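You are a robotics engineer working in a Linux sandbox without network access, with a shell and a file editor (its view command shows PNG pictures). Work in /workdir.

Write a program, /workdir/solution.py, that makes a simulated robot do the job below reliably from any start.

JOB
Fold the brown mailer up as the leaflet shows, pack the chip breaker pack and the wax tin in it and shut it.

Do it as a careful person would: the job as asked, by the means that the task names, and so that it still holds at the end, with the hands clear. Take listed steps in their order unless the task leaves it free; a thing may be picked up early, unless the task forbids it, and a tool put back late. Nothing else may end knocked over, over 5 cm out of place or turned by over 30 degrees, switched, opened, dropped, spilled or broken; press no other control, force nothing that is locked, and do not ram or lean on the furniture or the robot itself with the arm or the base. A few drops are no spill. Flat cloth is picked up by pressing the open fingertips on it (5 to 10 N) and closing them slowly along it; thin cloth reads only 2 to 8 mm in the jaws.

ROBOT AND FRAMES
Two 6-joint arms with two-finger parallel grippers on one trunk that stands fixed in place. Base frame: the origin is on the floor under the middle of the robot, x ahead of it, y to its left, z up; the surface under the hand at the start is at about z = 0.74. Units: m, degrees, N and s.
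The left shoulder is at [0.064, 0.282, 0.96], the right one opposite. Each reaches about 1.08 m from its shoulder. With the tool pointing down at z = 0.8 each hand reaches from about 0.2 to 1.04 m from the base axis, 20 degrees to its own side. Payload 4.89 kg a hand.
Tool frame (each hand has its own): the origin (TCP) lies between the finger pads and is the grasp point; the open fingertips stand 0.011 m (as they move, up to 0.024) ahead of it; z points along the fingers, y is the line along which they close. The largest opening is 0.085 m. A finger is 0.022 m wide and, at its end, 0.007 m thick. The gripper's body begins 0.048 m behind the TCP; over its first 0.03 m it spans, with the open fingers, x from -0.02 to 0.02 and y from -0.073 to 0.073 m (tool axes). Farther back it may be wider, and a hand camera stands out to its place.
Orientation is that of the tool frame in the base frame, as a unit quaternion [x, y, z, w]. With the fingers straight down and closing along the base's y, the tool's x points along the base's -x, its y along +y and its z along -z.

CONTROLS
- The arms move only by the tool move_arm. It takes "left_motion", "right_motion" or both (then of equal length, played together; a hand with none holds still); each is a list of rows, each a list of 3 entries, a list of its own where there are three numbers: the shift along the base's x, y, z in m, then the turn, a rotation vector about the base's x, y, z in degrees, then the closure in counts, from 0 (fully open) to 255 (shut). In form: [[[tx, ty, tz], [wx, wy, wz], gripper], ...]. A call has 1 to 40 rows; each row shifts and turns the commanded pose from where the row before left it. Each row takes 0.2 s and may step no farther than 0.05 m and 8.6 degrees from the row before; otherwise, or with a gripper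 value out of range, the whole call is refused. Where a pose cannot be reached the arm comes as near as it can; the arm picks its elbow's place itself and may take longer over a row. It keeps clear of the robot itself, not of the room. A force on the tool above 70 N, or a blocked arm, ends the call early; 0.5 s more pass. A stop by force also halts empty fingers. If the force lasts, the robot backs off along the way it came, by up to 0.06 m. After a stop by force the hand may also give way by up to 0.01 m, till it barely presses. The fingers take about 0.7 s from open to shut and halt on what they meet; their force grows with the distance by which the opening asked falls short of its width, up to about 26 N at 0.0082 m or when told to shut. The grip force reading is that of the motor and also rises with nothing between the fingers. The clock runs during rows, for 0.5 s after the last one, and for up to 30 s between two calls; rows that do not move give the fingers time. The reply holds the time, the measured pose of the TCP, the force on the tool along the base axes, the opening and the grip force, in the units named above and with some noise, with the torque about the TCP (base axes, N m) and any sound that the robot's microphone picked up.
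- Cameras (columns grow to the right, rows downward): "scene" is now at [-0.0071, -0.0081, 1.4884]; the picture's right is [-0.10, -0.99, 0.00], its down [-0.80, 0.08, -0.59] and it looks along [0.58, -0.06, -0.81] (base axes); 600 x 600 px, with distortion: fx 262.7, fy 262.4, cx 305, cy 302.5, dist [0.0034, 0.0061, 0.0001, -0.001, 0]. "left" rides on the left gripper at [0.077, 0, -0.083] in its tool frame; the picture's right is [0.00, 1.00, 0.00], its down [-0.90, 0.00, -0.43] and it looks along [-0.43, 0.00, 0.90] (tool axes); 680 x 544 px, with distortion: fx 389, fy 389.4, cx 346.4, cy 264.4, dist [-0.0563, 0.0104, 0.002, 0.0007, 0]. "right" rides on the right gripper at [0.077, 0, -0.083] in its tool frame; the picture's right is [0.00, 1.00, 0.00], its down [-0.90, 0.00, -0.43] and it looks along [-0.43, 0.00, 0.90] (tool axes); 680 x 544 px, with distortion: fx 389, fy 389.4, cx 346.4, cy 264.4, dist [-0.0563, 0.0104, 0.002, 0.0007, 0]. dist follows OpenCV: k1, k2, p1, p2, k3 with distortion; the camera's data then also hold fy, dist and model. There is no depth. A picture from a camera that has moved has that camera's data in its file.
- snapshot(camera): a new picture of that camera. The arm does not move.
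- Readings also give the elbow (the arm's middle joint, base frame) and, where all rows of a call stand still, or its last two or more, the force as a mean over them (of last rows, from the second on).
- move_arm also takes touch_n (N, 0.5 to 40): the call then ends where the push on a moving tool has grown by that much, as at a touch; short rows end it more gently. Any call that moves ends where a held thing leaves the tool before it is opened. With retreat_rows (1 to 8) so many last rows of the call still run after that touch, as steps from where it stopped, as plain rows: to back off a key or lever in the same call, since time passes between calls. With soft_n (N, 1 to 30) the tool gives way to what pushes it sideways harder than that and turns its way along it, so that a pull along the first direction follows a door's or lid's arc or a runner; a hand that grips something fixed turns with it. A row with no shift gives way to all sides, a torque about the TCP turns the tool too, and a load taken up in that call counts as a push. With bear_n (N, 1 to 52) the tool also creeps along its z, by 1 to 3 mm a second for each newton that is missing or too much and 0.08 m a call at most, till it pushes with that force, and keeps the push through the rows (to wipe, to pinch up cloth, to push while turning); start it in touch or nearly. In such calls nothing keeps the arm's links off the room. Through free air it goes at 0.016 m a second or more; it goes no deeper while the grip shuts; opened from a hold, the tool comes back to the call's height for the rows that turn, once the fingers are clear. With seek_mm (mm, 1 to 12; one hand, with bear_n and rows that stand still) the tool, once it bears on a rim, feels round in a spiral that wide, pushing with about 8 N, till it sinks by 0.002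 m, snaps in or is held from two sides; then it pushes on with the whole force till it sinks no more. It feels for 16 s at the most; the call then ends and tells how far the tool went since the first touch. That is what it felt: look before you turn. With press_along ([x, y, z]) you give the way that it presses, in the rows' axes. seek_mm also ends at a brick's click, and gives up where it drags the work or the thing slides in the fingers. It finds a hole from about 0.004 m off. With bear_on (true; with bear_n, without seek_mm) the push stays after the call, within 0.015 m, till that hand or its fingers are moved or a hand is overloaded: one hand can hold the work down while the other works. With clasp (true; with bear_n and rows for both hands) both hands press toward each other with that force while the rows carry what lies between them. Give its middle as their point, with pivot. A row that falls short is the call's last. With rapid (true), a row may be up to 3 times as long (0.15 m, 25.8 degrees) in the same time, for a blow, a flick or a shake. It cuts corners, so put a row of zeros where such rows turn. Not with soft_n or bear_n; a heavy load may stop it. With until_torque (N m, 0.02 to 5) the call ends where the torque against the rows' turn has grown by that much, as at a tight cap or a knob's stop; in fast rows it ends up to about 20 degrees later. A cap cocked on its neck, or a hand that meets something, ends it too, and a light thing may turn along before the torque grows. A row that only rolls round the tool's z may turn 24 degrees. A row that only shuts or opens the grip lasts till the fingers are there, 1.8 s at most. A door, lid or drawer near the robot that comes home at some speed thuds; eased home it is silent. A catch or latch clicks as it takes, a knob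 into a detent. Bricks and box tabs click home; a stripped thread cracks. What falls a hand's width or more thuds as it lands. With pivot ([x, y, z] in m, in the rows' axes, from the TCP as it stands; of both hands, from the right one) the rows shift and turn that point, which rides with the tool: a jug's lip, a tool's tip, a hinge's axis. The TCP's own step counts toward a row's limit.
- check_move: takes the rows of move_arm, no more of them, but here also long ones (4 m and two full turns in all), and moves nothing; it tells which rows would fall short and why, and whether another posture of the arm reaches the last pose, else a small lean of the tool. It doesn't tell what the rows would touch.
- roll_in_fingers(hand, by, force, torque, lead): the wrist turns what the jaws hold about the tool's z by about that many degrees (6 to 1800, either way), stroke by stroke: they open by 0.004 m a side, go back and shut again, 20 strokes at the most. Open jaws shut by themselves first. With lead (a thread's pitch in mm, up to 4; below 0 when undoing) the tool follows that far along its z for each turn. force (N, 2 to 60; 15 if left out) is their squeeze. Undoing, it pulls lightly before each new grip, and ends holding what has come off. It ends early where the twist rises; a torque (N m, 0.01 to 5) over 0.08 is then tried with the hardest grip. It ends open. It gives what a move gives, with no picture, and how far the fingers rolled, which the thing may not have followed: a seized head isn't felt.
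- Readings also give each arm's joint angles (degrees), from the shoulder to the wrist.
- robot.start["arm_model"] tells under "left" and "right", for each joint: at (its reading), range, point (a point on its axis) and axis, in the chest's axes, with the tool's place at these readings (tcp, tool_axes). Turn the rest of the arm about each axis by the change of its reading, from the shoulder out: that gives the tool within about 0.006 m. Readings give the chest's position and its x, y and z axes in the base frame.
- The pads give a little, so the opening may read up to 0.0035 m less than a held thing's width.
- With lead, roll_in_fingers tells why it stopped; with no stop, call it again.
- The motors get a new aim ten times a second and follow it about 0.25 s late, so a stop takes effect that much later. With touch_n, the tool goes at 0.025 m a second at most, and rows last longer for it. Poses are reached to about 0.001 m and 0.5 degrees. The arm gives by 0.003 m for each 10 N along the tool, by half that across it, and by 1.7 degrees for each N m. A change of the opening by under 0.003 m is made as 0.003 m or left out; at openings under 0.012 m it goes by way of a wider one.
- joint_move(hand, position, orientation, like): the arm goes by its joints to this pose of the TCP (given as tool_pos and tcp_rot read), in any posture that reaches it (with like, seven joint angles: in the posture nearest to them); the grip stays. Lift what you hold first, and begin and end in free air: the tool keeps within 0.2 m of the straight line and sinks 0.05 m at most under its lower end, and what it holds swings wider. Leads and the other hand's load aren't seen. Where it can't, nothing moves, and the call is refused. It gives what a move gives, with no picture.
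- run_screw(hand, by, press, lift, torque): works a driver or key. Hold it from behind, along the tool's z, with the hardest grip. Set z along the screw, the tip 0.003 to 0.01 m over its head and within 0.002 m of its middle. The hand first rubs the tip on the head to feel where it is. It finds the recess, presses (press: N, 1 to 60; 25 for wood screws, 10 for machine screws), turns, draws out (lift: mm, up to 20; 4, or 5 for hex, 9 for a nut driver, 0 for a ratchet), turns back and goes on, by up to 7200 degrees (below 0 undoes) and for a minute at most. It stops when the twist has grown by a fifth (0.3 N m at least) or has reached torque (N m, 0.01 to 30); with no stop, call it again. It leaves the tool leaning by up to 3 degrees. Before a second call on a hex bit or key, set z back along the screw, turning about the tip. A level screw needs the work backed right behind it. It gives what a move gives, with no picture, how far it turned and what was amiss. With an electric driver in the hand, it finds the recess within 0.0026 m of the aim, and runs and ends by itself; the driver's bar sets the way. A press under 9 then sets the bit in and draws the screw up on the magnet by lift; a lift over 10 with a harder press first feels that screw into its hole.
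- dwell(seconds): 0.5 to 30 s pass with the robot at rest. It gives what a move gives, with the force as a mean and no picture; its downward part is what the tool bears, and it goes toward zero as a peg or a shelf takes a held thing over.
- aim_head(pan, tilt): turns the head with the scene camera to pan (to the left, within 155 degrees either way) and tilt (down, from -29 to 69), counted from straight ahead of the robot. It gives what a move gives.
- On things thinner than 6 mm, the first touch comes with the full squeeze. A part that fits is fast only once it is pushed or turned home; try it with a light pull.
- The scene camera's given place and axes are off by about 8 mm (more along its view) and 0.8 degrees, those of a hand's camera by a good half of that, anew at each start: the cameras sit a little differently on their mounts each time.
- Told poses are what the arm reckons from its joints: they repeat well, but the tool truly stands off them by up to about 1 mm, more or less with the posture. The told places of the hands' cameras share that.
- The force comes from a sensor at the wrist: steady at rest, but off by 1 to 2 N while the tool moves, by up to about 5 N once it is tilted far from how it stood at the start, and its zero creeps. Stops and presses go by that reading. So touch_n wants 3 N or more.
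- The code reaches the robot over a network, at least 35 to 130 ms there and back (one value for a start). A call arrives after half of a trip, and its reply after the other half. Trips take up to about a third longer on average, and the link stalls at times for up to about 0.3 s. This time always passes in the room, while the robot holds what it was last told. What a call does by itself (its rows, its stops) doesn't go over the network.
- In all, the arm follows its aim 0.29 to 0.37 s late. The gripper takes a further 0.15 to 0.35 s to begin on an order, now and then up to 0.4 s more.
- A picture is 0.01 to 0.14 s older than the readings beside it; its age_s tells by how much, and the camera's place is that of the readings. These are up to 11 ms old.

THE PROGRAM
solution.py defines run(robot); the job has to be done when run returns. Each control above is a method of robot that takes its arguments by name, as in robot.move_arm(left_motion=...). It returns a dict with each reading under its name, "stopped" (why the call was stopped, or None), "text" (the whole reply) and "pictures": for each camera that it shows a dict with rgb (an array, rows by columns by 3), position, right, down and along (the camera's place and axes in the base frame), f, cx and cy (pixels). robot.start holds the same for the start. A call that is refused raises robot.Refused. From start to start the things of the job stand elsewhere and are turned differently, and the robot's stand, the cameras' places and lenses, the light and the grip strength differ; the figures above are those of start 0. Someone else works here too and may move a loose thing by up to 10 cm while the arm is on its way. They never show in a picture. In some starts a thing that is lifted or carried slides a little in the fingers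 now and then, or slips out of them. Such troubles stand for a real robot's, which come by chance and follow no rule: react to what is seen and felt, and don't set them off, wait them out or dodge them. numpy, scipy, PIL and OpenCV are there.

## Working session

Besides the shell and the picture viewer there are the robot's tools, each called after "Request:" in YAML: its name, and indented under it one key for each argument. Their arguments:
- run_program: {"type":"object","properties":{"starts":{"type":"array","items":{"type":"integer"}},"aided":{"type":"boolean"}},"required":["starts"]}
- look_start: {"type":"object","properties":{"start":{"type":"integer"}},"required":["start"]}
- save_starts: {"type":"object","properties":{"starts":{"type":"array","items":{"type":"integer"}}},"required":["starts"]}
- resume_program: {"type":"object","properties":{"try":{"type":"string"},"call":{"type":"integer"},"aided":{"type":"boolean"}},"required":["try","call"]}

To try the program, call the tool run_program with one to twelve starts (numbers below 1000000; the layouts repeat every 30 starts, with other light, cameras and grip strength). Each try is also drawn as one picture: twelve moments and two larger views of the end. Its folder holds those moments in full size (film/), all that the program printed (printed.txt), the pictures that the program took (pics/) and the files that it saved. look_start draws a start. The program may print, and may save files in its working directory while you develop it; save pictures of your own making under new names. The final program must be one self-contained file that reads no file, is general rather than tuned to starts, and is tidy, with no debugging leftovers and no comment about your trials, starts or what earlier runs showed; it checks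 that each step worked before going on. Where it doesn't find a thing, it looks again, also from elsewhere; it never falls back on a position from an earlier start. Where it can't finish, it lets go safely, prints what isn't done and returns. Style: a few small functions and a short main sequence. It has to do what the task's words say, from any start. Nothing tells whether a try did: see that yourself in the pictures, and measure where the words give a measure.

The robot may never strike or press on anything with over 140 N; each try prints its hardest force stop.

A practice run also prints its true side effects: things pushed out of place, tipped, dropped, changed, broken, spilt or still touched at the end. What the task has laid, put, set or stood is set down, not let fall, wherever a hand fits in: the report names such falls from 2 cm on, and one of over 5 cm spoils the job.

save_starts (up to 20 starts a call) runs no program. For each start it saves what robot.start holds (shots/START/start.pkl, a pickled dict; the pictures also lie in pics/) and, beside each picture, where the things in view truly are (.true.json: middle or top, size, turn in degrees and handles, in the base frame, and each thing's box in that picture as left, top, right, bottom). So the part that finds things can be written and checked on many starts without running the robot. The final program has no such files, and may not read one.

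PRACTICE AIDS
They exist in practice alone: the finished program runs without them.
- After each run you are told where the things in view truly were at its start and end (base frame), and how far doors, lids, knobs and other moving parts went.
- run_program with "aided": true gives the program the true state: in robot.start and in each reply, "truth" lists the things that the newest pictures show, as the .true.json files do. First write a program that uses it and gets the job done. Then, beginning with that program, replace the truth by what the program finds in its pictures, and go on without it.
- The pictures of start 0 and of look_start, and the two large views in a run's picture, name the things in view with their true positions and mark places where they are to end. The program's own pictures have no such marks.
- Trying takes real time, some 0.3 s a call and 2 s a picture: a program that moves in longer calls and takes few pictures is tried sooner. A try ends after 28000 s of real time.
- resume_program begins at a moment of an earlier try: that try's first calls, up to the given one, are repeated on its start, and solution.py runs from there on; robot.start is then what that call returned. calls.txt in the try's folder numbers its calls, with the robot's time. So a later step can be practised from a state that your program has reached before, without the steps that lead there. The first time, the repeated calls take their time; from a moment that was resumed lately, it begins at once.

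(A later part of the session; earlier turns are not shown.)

View /workdir/v/scenes0.png

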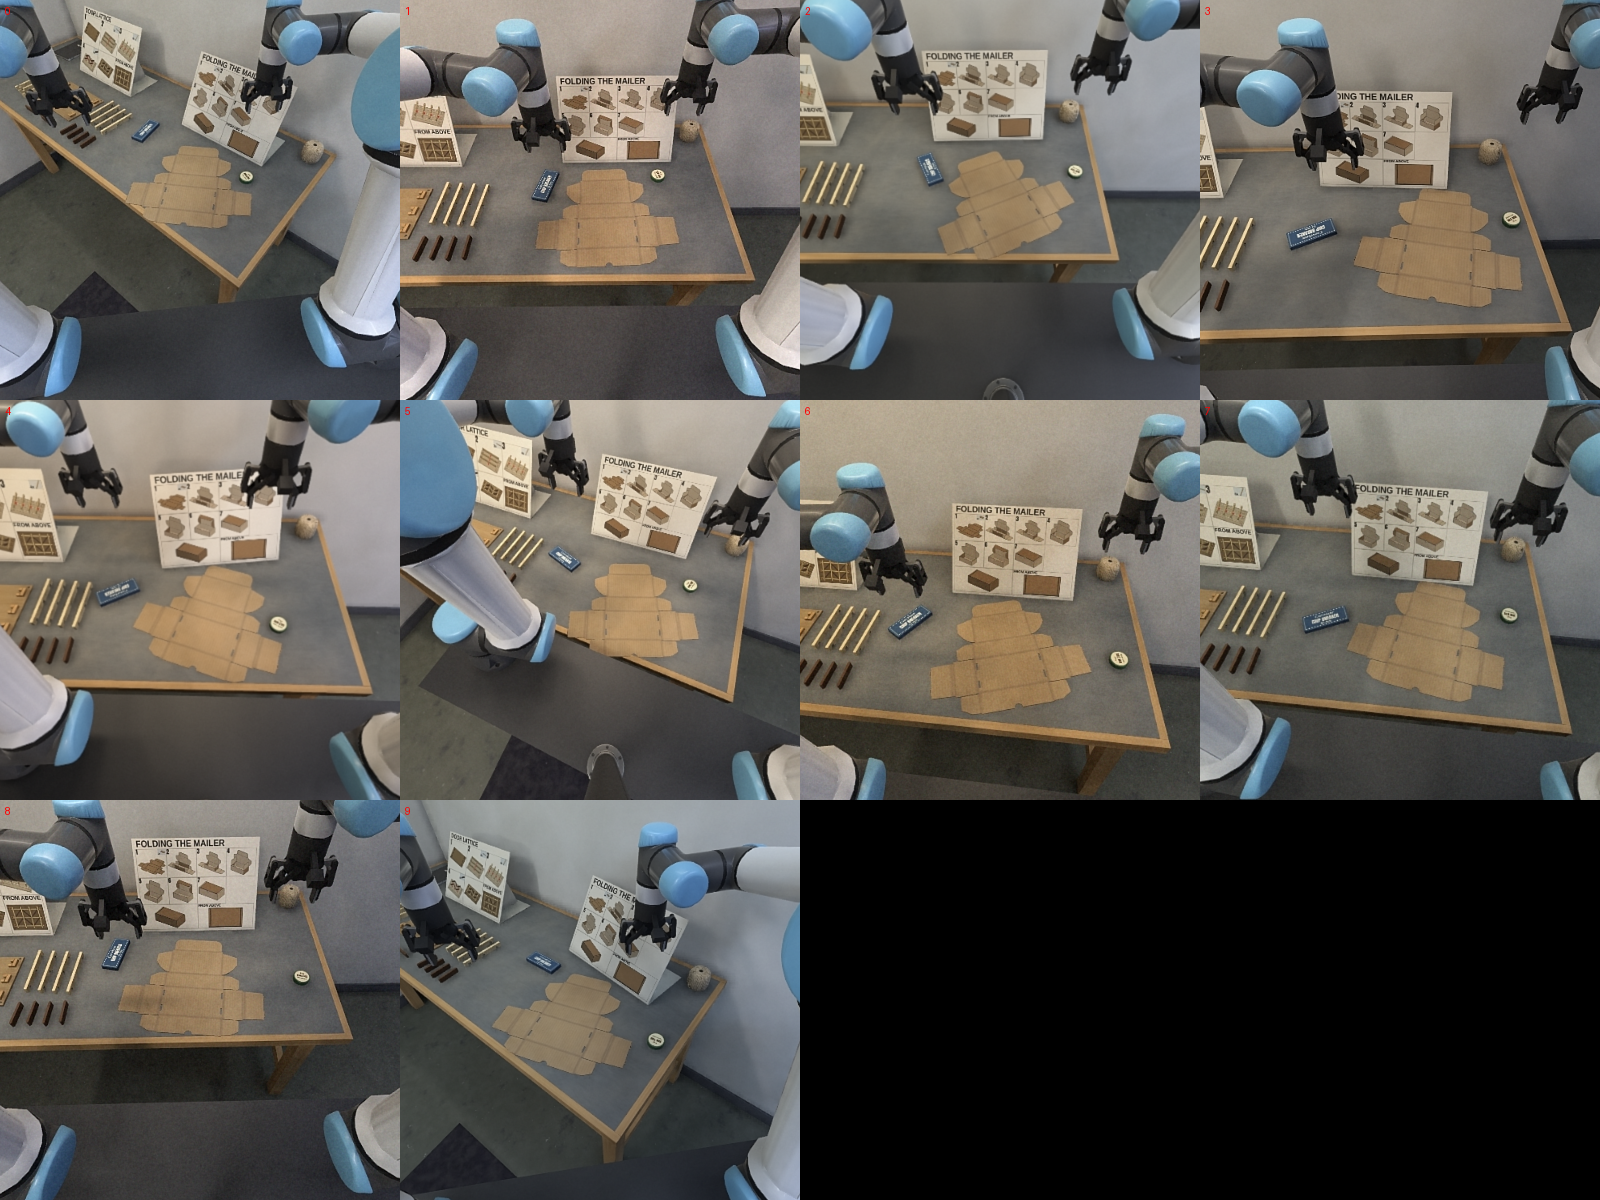

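View /workdir/v/scenes1.png

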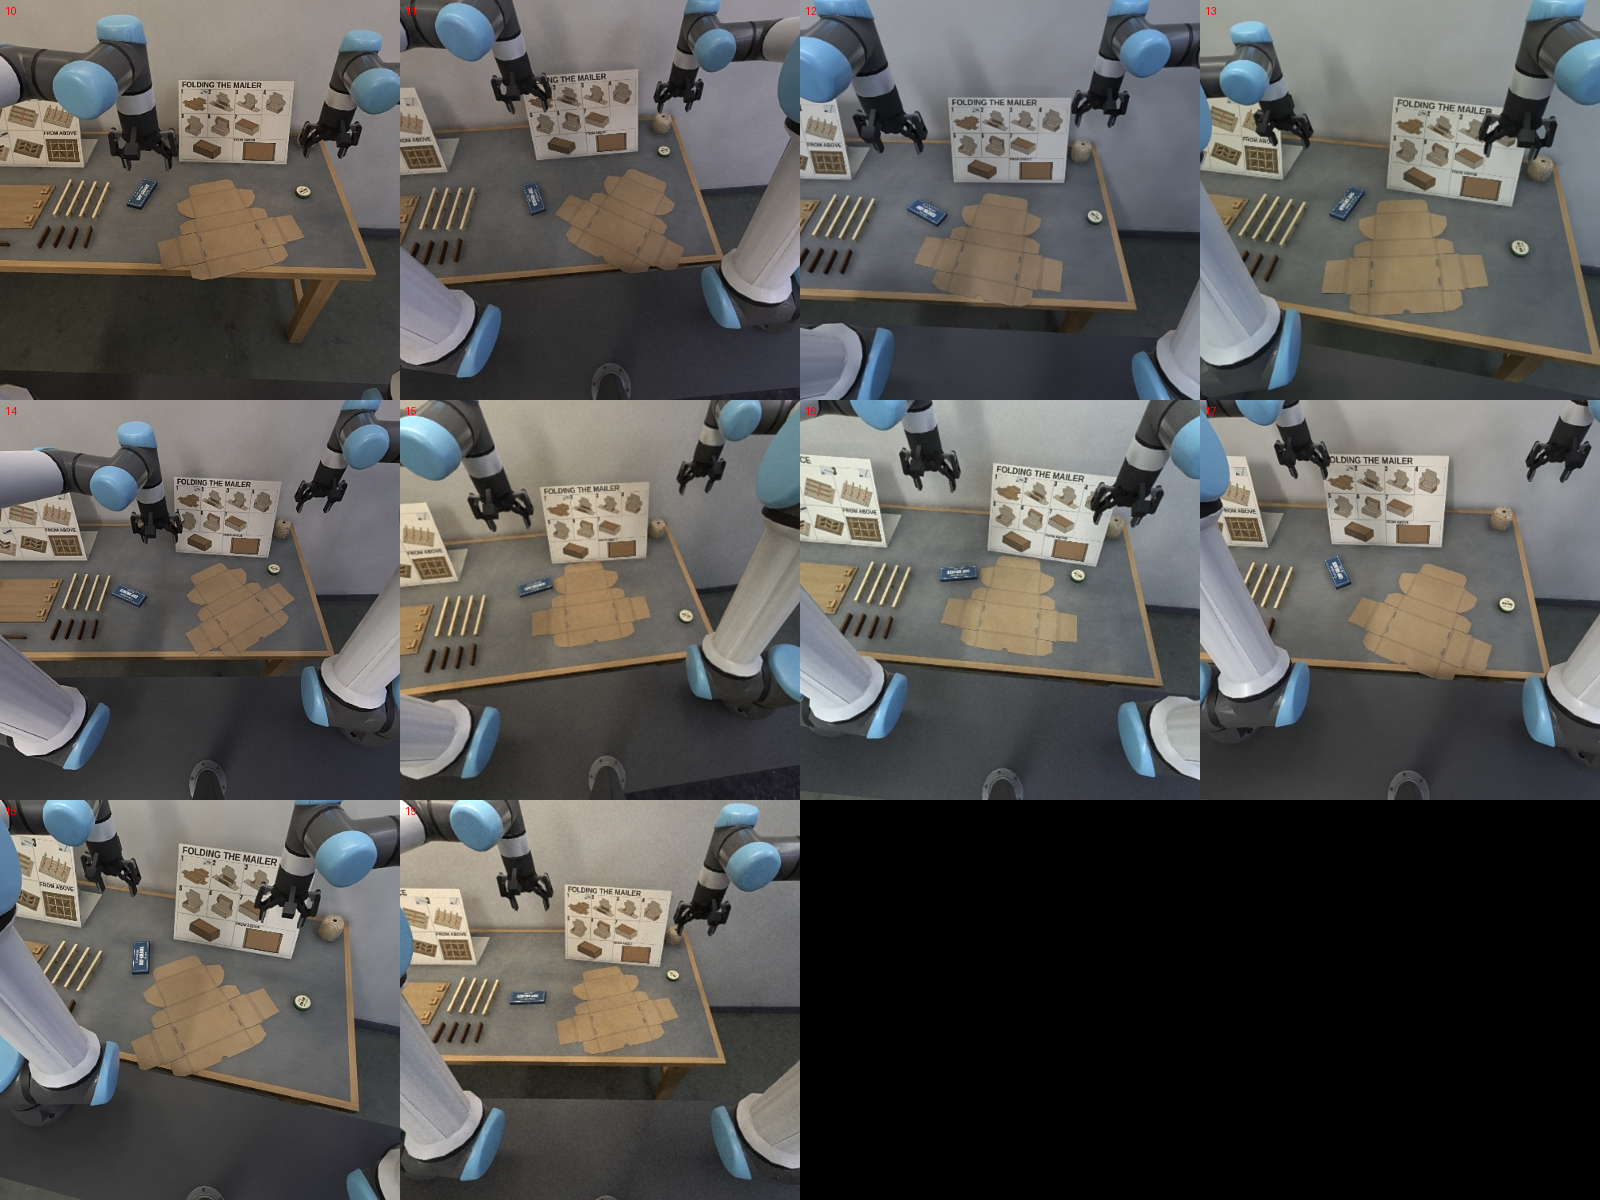

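View /workdir/v/scenes2.png

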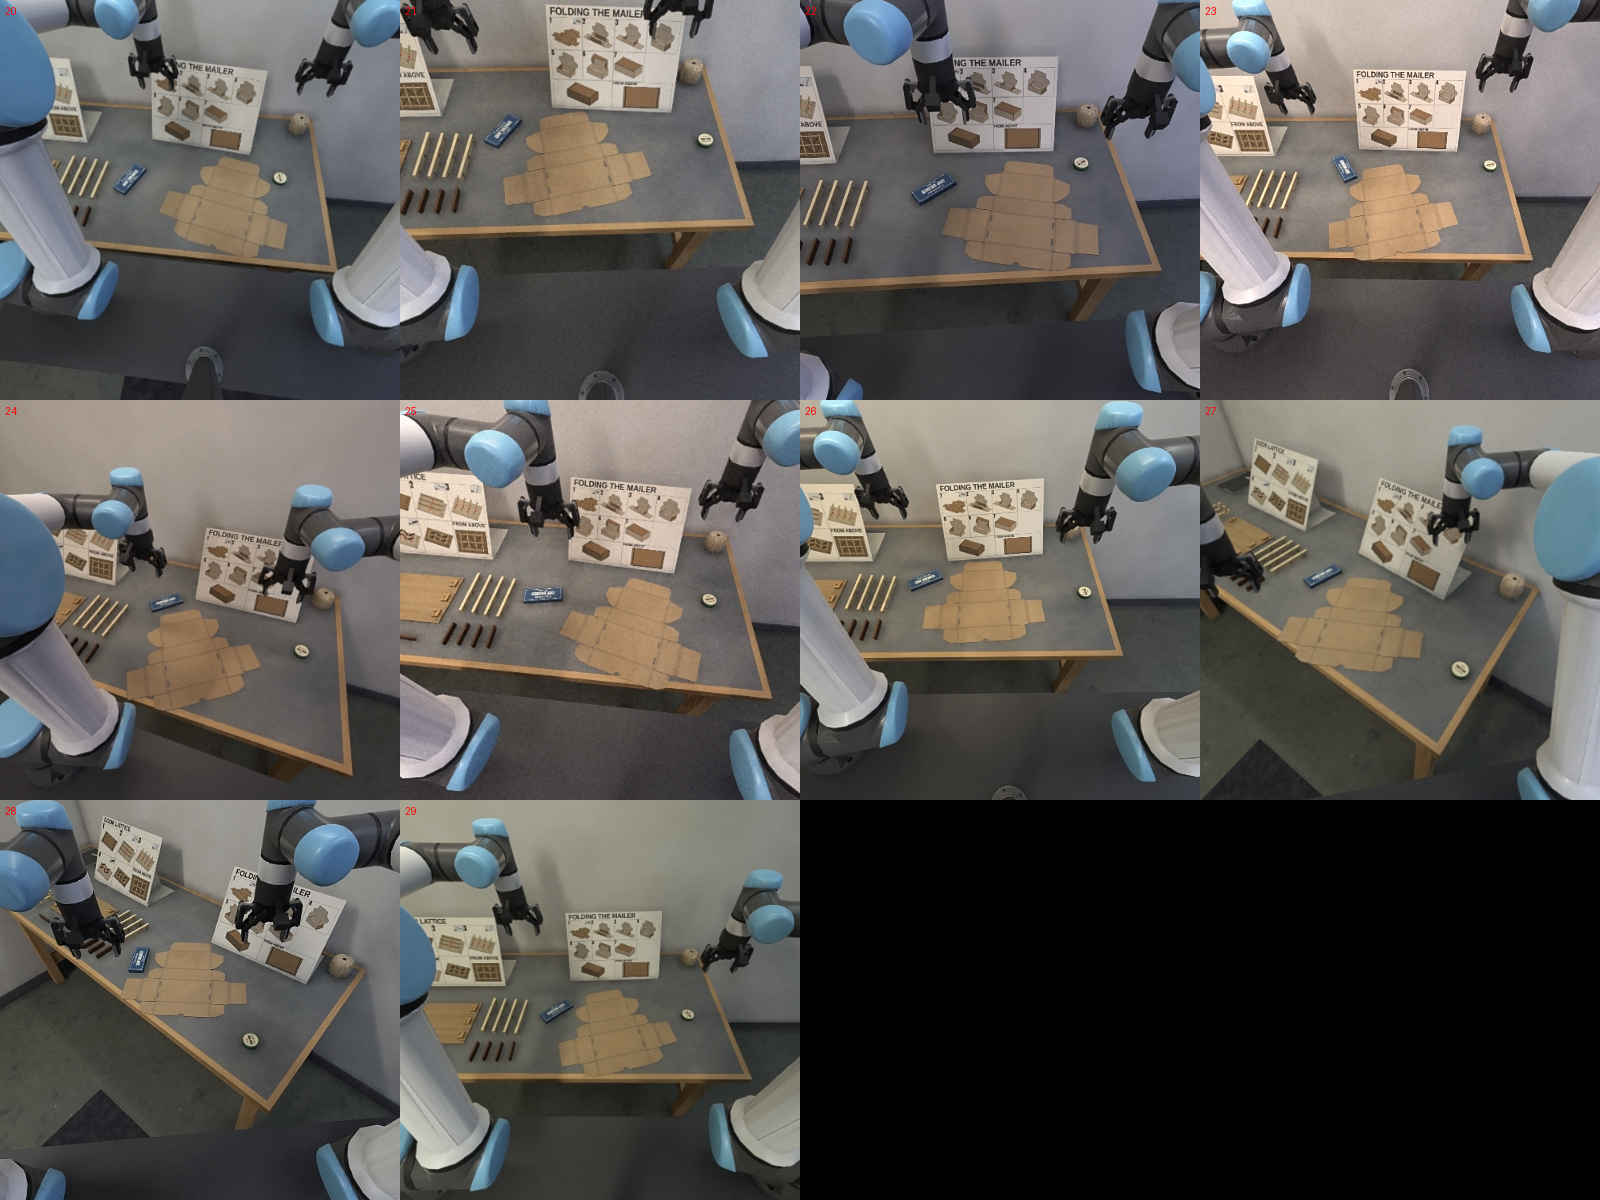

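```bash
cd /workdir; cat > dev/lib0.py <<'E'
import numpy as np, pickle
from scipy.spatial.transform import Rotation as Rot
DOWN=Rot.from_quat([0,1,0,0])
def rz(a): return Rot.from_euler('z',a,degrees=True)
def ry(a): return Rot.from_euler('y',a,degrees=True)
def rx(a): return Rot.from_euler('x',a,degrees=True)
class Bot:
    def __init__(s,robot):
        s.r=robot; s.last=robot.start; s.grip={'left':0,'right':0}; s.n=0
    def pose(s,h): return np.array(s.last[h+'_tool_pos']),Rot.from_quat(s.last[h+'_tcp_rot'])
    def go(s,step=0.04,**kw):
        tg={h:kw.pop(h) for h in ('left','right') if h in kw}
        n=1
        for h,(p,R,g) in tg.items():
            p0,R0=s.pose(h)
            n=max(n,int(np.ceil(np.linalg.norm(p-p0)/step)),int(np.ceil(np.degrees((R*R0.inv()).magnitude())/8)))
        for h,(p,R,g) in tg.items():
            p0,R0=s.pose(h)
            kw[h+'_motion']=[[((p-p0)/n).tolist(),((R*R0.inv()).as_rotvec(degrees=True)/n).tolist(),g]]*n
        s.last=s.r.move_arm(**kw)
        print(s.last['text']); print('pics',list(s.last.get('pictures',{})))
        return s.last
    def snap(s,cam):
        r=s.r.snapshot(camera=cam)
        pickle.dump(r,open(f'snap{s.n}.pkl','wb')); s.n+=1
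        return r
E
cat dev/lib0.py > solution.py; cat >> solution.py <<'E'
def run(robot):
    b=Bot(robot)
    import os,sys
    print(os.getcwd(), os.path.exists('/workdir/dev/lib0.py'), [a for a in dir(robot)])
    A=np.array
    b.go(left=(A([0.45,0.40,1.05]),DOWN,0))
    for y in (0.05,-0.06,-0.17):
      for z,x in ((1.0,0.62),(0.93,0.61)):
        b.go(right=(A([x,y,z]),ry(-40)*DOWN,0))
        b.snap('right')
    for x,y,z in ((0.42,-0.02,0.98),(0.33,0.1,0.85),(0.33,-0.14,0.85),(0.52,0.08,0.85),(0.52,-0.12,0.85)):
        b.go(right=(A([x,y,z]),ry(25)*DOWN,0))
        b.snap('right')
    b.snap('scene')
E
```

```text
(no output)
```

Request:
run_program:
  starts: [1]
  aided: true

```text
start 1: the program ran to its end; ended at 23 s after 24 calls; force stops 0; side effects: none; picture: runs/003_start1/film.png
truly, at the start (base frame, m): brown mailer middle [0.402, -0.019, 0.741], turned -88.0 degrees; chip breaker pack middle [0.592, 0.2, 0.748], turned -13.0 degrees; brown mailer inside top [0.406, -0.019, 0.743], turned -88.0 degrees; wax tin middle [0.635, -0.208, 0.748], turned 15.0 degrees; brown mailer left lid wing middle [0.564, 0.096, 0.741], turned to 0.0 degrees (shut 90.0, open 0.0); brown mailer left back ear middle [0.48, 0.103, 0.741], turned to 0.0 degrees (shut 90.0, open 0.0); brown mailer left wall top middle [0.396, 0.142, 0.741], turned to 0.0 degrees (shut 90.0, open 0.0); brown mailer left inner wall middle [0.395, 0.174, 0.741], turned to 0.0 degrees (shut 90.0, open 0.0); brown mailer left outer wall middle [0.397, 0.109, 0.741], turned to -0.0 degrees (shut 90.0, open 0.0); brown mailer lid middle [0.567, -0.013, 0.741], turned to -0.0 degrees (shut 90.0, open 0.0); brown mailer back wall middle [0.486, -0.016,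 0.741], turned to -0.0 degrees (shut 90.0, open 0.0); mailer leaflet middle [0.806, -0.058, 0.873], turned -89.0 degrees; brown mailer tuck flap middle [0.645, -0.01, 0.741], turned to -0.0 degrees (shut 90.0, open 0.0); brown mailer right lid wing middle [0.572, -0.121, 0.741], turned to 0.0 degrees (shut 90.0, open 0.0); ball of twine middle [0.855, -0.36, 0.775], turned -90.0 degrees; brown mailer left front ear middle [0.315, 0.097, 0.741], turned to -0.0 degrees (shut 90.0, open 0.0)
truly, at the end (base frame, m): brown mailer middle [0.402, -0.019, 0.741], turned -88.0 degrees; chip breaker pack middle [0.592, 0.2, 0.748], turned -13.0 degrees; brown mailer inside top [0.406, -0.019, 0.743], turned -88.0 degrees; wax tin middle [0.635, -0.208, 0.748], turned 15.0 degrees; brown mailer right back ear middle [0.488, -0.134, 0.741], turned to 0.0 degrees (shut 90.0, open 0.0); brown mailer right lid wing middle [0.572, -0.121, 0.741], turned to 0.0 degrees (shut 90.0, open 0.0); brown mailer back wall middle [0.486, -0.016, 0.741], turned to -0.0 degrees (shut 90.0, open 0.0); brown mailer right outer wall middle [0.407, -0.147, 0.741], turned to -0.0 degrees (shut 90.0, open 0.0); brown mailer lid middle [0.567, -0.013, 0.741], turned to -0.0 degrees (shut 90.0, open 0.0); brown mailer right wall top middle [0.408, -0.18, 0.741], turned to 0.0 degrees (shut 90.0, open 0.0); brown mailer right inner wall middle [0.409, -0.212, 0.741], turned to 0.0 degrees (shut 90.0, open 0.0); brown mailer tuck flap middle [0.645, -0.01, 0.741], turned to -0.0 degrees (shut 90.0, open 0.0); brown mailer right front ear middle [0.324, -0.14, 0.741], turned to -0.0 degrees (shut 90.0, open 0.0); brown mailer left lid wing middle [0.564, 0.096, 0.741], turned to 0.0 degrees (shut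 90.0, open 0.0); brown mailer front wall middle [0.319, -0.022, 0.741], turned to 0.0 degrees (shut 90.0, open 0.0); brown mailer left back ear middle [0.48, 0.103, 0.741], turned to 0.0 degrees (shut 90.0, open 0.0)
truly, parts that move: brown mailer left lid wing turns from 90 (shut) to 0 (open) degrees: 0 at the start, 0 to 0 on the way, 0 at the end; brown mailer left back ear turns from 90 (shut) to 0 (open) degrees: 0 at the start, 0 to 0 on the way, 0 at the end; brown mailer left wall top turns from 90 (shut) to 0 (open) degrees: 0 at the start, 0 to 0 on the way, 0 at the end; brown mailer left inner wall turns from 90 (shut) to 0 (open) degrees: 0 at the start, 0 to 0 on the way, 0 at the end; brown mailer left outer wall turns from 90 (shut) to 0 (open) degrees: -0 at the start, -0 to -0 on the way, -0 at the end; brown mailer lid turns from 90 (shut) to 0 (open) degrees: -0 at the start, -0 to -0 on the way, -0 at the end; brown mailer back wall turns from 90 (shut) to 0 (open) degrees: -0 at the start, -0 to -0 on the way, -0 at the end; brown mailer tuck flap turns from 90 (shut) to 0 (open) degrees: -0 at the start, -0 to -0 on the way, -0 at the end
: [-0.4, 55.2]
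pics []
time: 18.1
left_tool_pos: [0.45, 0.4004, 1.0497]
left_tcp_rot: [0.001, 1.0, 0.0, 0.0]
left_wrist_force: [-0.2, 0.2, 0.0]
left_ft_torque: [-0.01, -0.06, -0.01]
left_opening: 0.0852
left_gripper_force: 0.1
left_joint angles: [-17.2, -16.1, 0.0, 117.4, 101.3, 90.0, -17.3]
left_elbow: [-0.0513, 0.378, 1.3679]
right_tool_pos: [0.3298, -0.1401, 0.8505]
right_tcp_rot: [0.0, 0.976, 0.002, -0.217]
right_wrist_force: [-0.6, 0.2, -1.2]
right_ft_torque: [-0.01, -0.02, 0.05]
right_opening: 0.0852
right_gripper_force: 0.0
right_joint angles: [20.1, 9.4, 0.0, 124.1, 109.8, 81.4, 18.4]
right_elbow: [0.122, -0.39, 1.379]
right joints allow a turn about the tool's z of: [150.0, -190.0]
chest position: [0.0001, -0.0002, 0.96]
chest axes: [[1.0, -0.0001, 0.0], [0.0001, 1.0, 0.0], [0.0, 0.0, 1.0]]
head pan, tilt: [-0.4, 55.2]
pics []
time: 20.4
left_tool_pos: [0.4498, 0.4003, 1.0498]
left_tcp_rot: [0.001, 1.0, 0.001, 0.0]
left_wrist_force: [-0.2, 0.0, 0.2]
left_ft_torque: [0.01, -0.04, -0.01]
left_opening: 0.0852
left_gripper_force: 0.0
left_joint angles: [-17.2, -16.1, 0.0, 117.4, 101.3, 90.0, -17.3]
left_elbow: [-0.0511, 0.379, 1.368]
right_tool_pos: [0.5199, 0.0805, 0.8497]
right_tcp_rot: [0.0, 0.976, -0.002, -0.218]
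right_wrist_force: [-0.4, -0.5, -0.1]
right_ft_torque: [0.1, -0.06, 0.0]
right_opening: 0.0852
right_gripper_force: 0.1
right_joint angles: [31.4, 43.4, 0.0, 71.1, 92.6, 77.3, 29.0]
right_elbow: [0.3059, -0.2619, 1.2691]
right joints allow a turn about the tool's z of: [140.0, -200.0]
chest position: [0.0001, -0.0002, 0.96]
chest axes: [[1.0, 0.0001, 0.0], [-0.0001, 1.0, 0.0], [0.0, 0.0, 1.0]]
head pan, tilt: [-0.4, 55.2]
pics []
time: 22.5
left_tool_pos: [0.45, 0.4003, 1.0498]
left_tcp_rot: [0.001, 1.0, 0.0, 0.0]
left_wrist_force: [-0.3, -0.3, 0.1]
left_ft_torque: [0.07, -0.04, 0.0]
left_opening: 0.0852
left_gripper_force: 0.2
left_joint angles: [-17.2, -16.1, 0.0, 117.4, 101.3, 90.0, -17.3]
left_elbow: [-0.051, 0.378, 1.3679]
right_tool_pos: [0.5204, -0.1204, 0.8495]
right_tcp_rot: [0.0, 0.976, 0.002, -0.216]
right_wrist_force: [-0.2, 0.2, -0.4]
right_ft_torque: [0.01, -0.01, 0.06]
right_opening: 0.0852
right_gripper_force: 0.0
right_joint angles: [15.8, 29.3, 0.0, 95.0, 100.1, 83.2, 14.4]
right_elbow: [0.258, -0.3571, 1.3309]
right joints allow a turn about the tool's z of: [160.0, -190.0]
chest position: [0.0001, -0.0002, 0.96]
chest axes: [[1.0, -0.0001, 0.0], [0.0001, 1.0, 0.0], [0.0, 0.0, 1.0]]
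head pan, tilt: [-0.4, 55.2]
pics []
```

```bash
cd /workdir; ls runs/003_start1 runs/003_start1/pics runs/003_start1/film; head -3 runs/003_start1/printed.txt; cat runs/003_start1/calls.txt | cut -c1-200 | head
```

```text
runs/003_start1:
calls.txt
film
film.png
pics
printed.txt
snap0.pkl
snap1.pkl
snap10.pkl
snap11.pkl
snap2.pkl
snap3.pkl
snap4.pkl
snap5.pkl
snap6.pkl
snap7.pkl
snap8.pkl
snap9.pkl
solution.py

runs/003_start1/film:
00_0s.png
01_0s.png
02_6s.png
03_6s.png
04_11s.png
05_11s.png
06_18s.png
07_18s.png
08_23s.png
09_23s.png
10_23s.png
11_23s.png

runs/003_start1/pics:
000_left.json
000_left.png
000_right.json
000_right.png
000_scene.json
000_scene.png
003_right.json
003_right.png
006_right.json
006_right.png
008_right.json
008_right.png
010_right.json
010_right.png
012_right.json
012_right.png
015_right.json
015_right.png
017_right.json
017_right.png
019_right.json
019_right.png
022_right.json
022_right.png
024_right.json
024_right.png
026_right.json
026_right.png
027_scene.json
027_scene.png
/workdir/runs/003_start1 True ['Refused', '__class__', '__delattr__', '__dict__', '__dir__', '__doc__', '__eq__', '__firstlineno__', '__format__', '__ge__', '__getattr__', '__getattribute__', '__getstate__', '__gt__', '__hash__', '__init__', '__init_subclass__', '__le__', '__lt__', '__module__', '__ne__', '__new__', '__reduce__', '__reduce_ex__', '__repr__', '__setattr__', '__sizeof__', '__static_attributes__', '__str__', '__subclasshook__', '__weakref__', '_answer', '_n', 'start']
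time: 2.1
left_tool_pos: [0.4501, 0.4004, 1.0497]
1 2.1 s move_arm
2 4.4 s move_arm
3 4.5 s snapshot
4 5.6 s move_arm
5 5.7 s snapshot
6 7.5 s move_arm
7 7.6 s snapshot
8 8.7 s move_arm
9 8.8 s snapshot
10 10.3 s move_arm
```

```bash
cd /workdir; cat > dev/mont.py <<'E'
import sys
from PIL import Image, ImageDraw
# mont.py out cols scale rot files...
out,cols,sc,rot=sys.argv[1],int(sys.argv[2]),float(sys.argv[3]),int(sys.argv[4]); fs=sys.argv[5:]
ims=[Image.open(f).convert('RGB') for f in fs]
ims=[i.rotate(rot) if rot and 'scene' not in f else i for i,f in zip(ims,fs)]
ims=[i.resize((int(i.width*sc),int(i.height*sc)),Image.LANCZOS) for i in ims]
w=max(i.width for i in ims);h=max(i.height for i in ims)
M=Image.new('RGB',(w*cols,h*((len(ims)+cols-1)//cols)))
for k,(i,f) in enumerate(zip(ims,fs)):
    ImageDraw.Draw(i).text((3,3),f.split('/')[-1],fill='red'); M.paste(i,((k%cols)*w,(k//cols)*h))
M.save(out)
E
P=runs/003_start1/pics; python3 dev/mont.py v/a.png 3 1 180 $P/003_right.png $P/008_right.png $P/012_right.png $P/006_right.png $P/010_right.png $P/015_right.png
```

```text
(no output)
```

View /workdir/v/a.png

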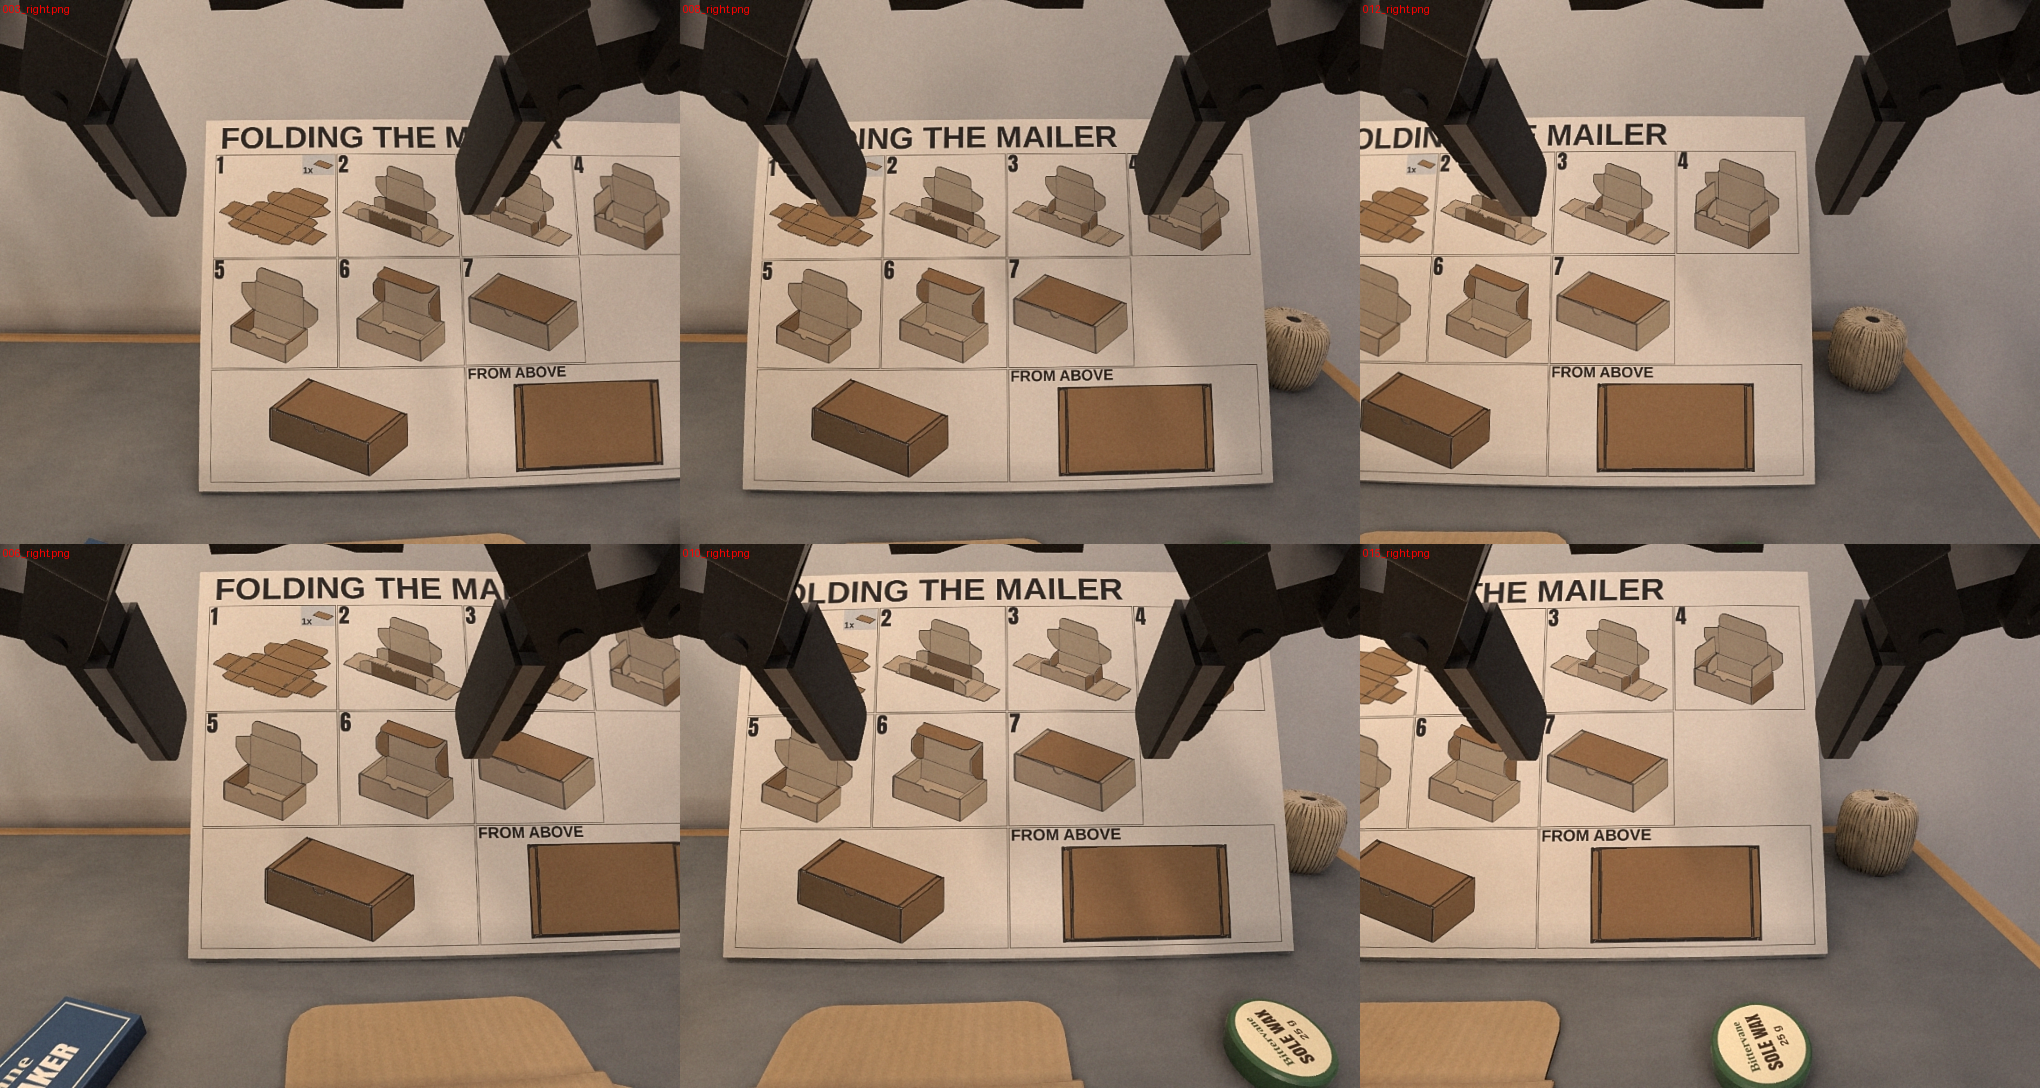

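```bash
cd /workdir; cat > dev/rect.py <<'E'
import numpy as np, cv2, json, pickle
from PIL import Image
def project(cam,P):
    P=np.asarray(P,float); d=P-np.array(cam['position'])
    z=d@np.array(cam['along']); x=d@np.array(cam['right'])/z; y=d@np.array(cam['down'])/z
    k1,k2,p1,p2,k3=cam['dist']; r2=x*x+y*y; k=1+k1*r2+k2*r2*r2+k3*r2**3
    u=x*k+2*p1*x*y+p2*(r2+2*x*x); v=y*k+p1*(r2+2*y*y)+2*p2*x*y
    return np.stack([u*cam['f']+cam['cx'],v*cam['fy']+cam['cy']],-1)
def load(png):
    c=json.load(open(png[:-4]+'.json')); c['rgb']=np.array(Image.open(png).convert('RGB')); return c
def rect(cam,o,yaw,z,ur,vr,res):
    # u: box right (cols), v: box back (rows up)
    a=np.radians(yaw); U=np.array([np.cos(a),np.sin(a),0]); V=np.array([-np.sin(a),np.cos(a),0])
    us=np.arange(ur[0],ur[1],res); vs=np.arange(vr[1],vr[0],-res)
    P=np.array([o[0],o[1],z])+us[None,:,None]*U+vs[:,None,None]*V
    m=project(cam,P).astype(np.float32)
    return cv2.remap(cam['rgb'],m[...,0],m[...,1],cv2.INTER_CUBIC)
def grid(im,ur,vr,res,step=0.02):
    im=im.copy()
    for u in np.arange(np.ceil(ur[0]/step)*step,ur[1],step):
        x=int(round((u-ur[0])/res)); cv2.putText(im,str(int(round(u*1000))),(x-10,12),0,0.35,(255,255,0),1)
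        for v in np.arange(np.ceil(vr[0]/step)*step,vr[1],step):
            y=int(round((vr[1]-v)/res)); cv2.circle(im,(x,y),1,(0,255,255),-1); cv2.putText(im,str(int(round(v*1000))),(0,y+4),0,0.35,(255,255,0),1)
    return im
E
python3 - <<'E'
import sys; sys.path.insert(0,'dev')
from rect import *
P='runs/003_start1/pics/'
a=Image.open(P+'010_right.png').rotate(180).crop((60,50,620,290)).resize((1680,720),Image.LANCZOS)
b=Image.open(P+'015_right.png').rotate(180).crop((0,50,560,290)).resize((1680,720),Image.LANCZOS)
M=Image.new('RGB',(1680,1440));M.paste(a,(0,0));M.paste(b,(0,720));M.save('v/a.png')
ur,vr=(-.25,.25),(-.13,.29)
Image.fromarray(grid(rect(load(P+'017_right.png'),(0.402,-0.019),-88,0.743,ur,vr,0.0003),ur,vr,0.0003)).save('v/b.png')
E
```

```text
(no output)
```

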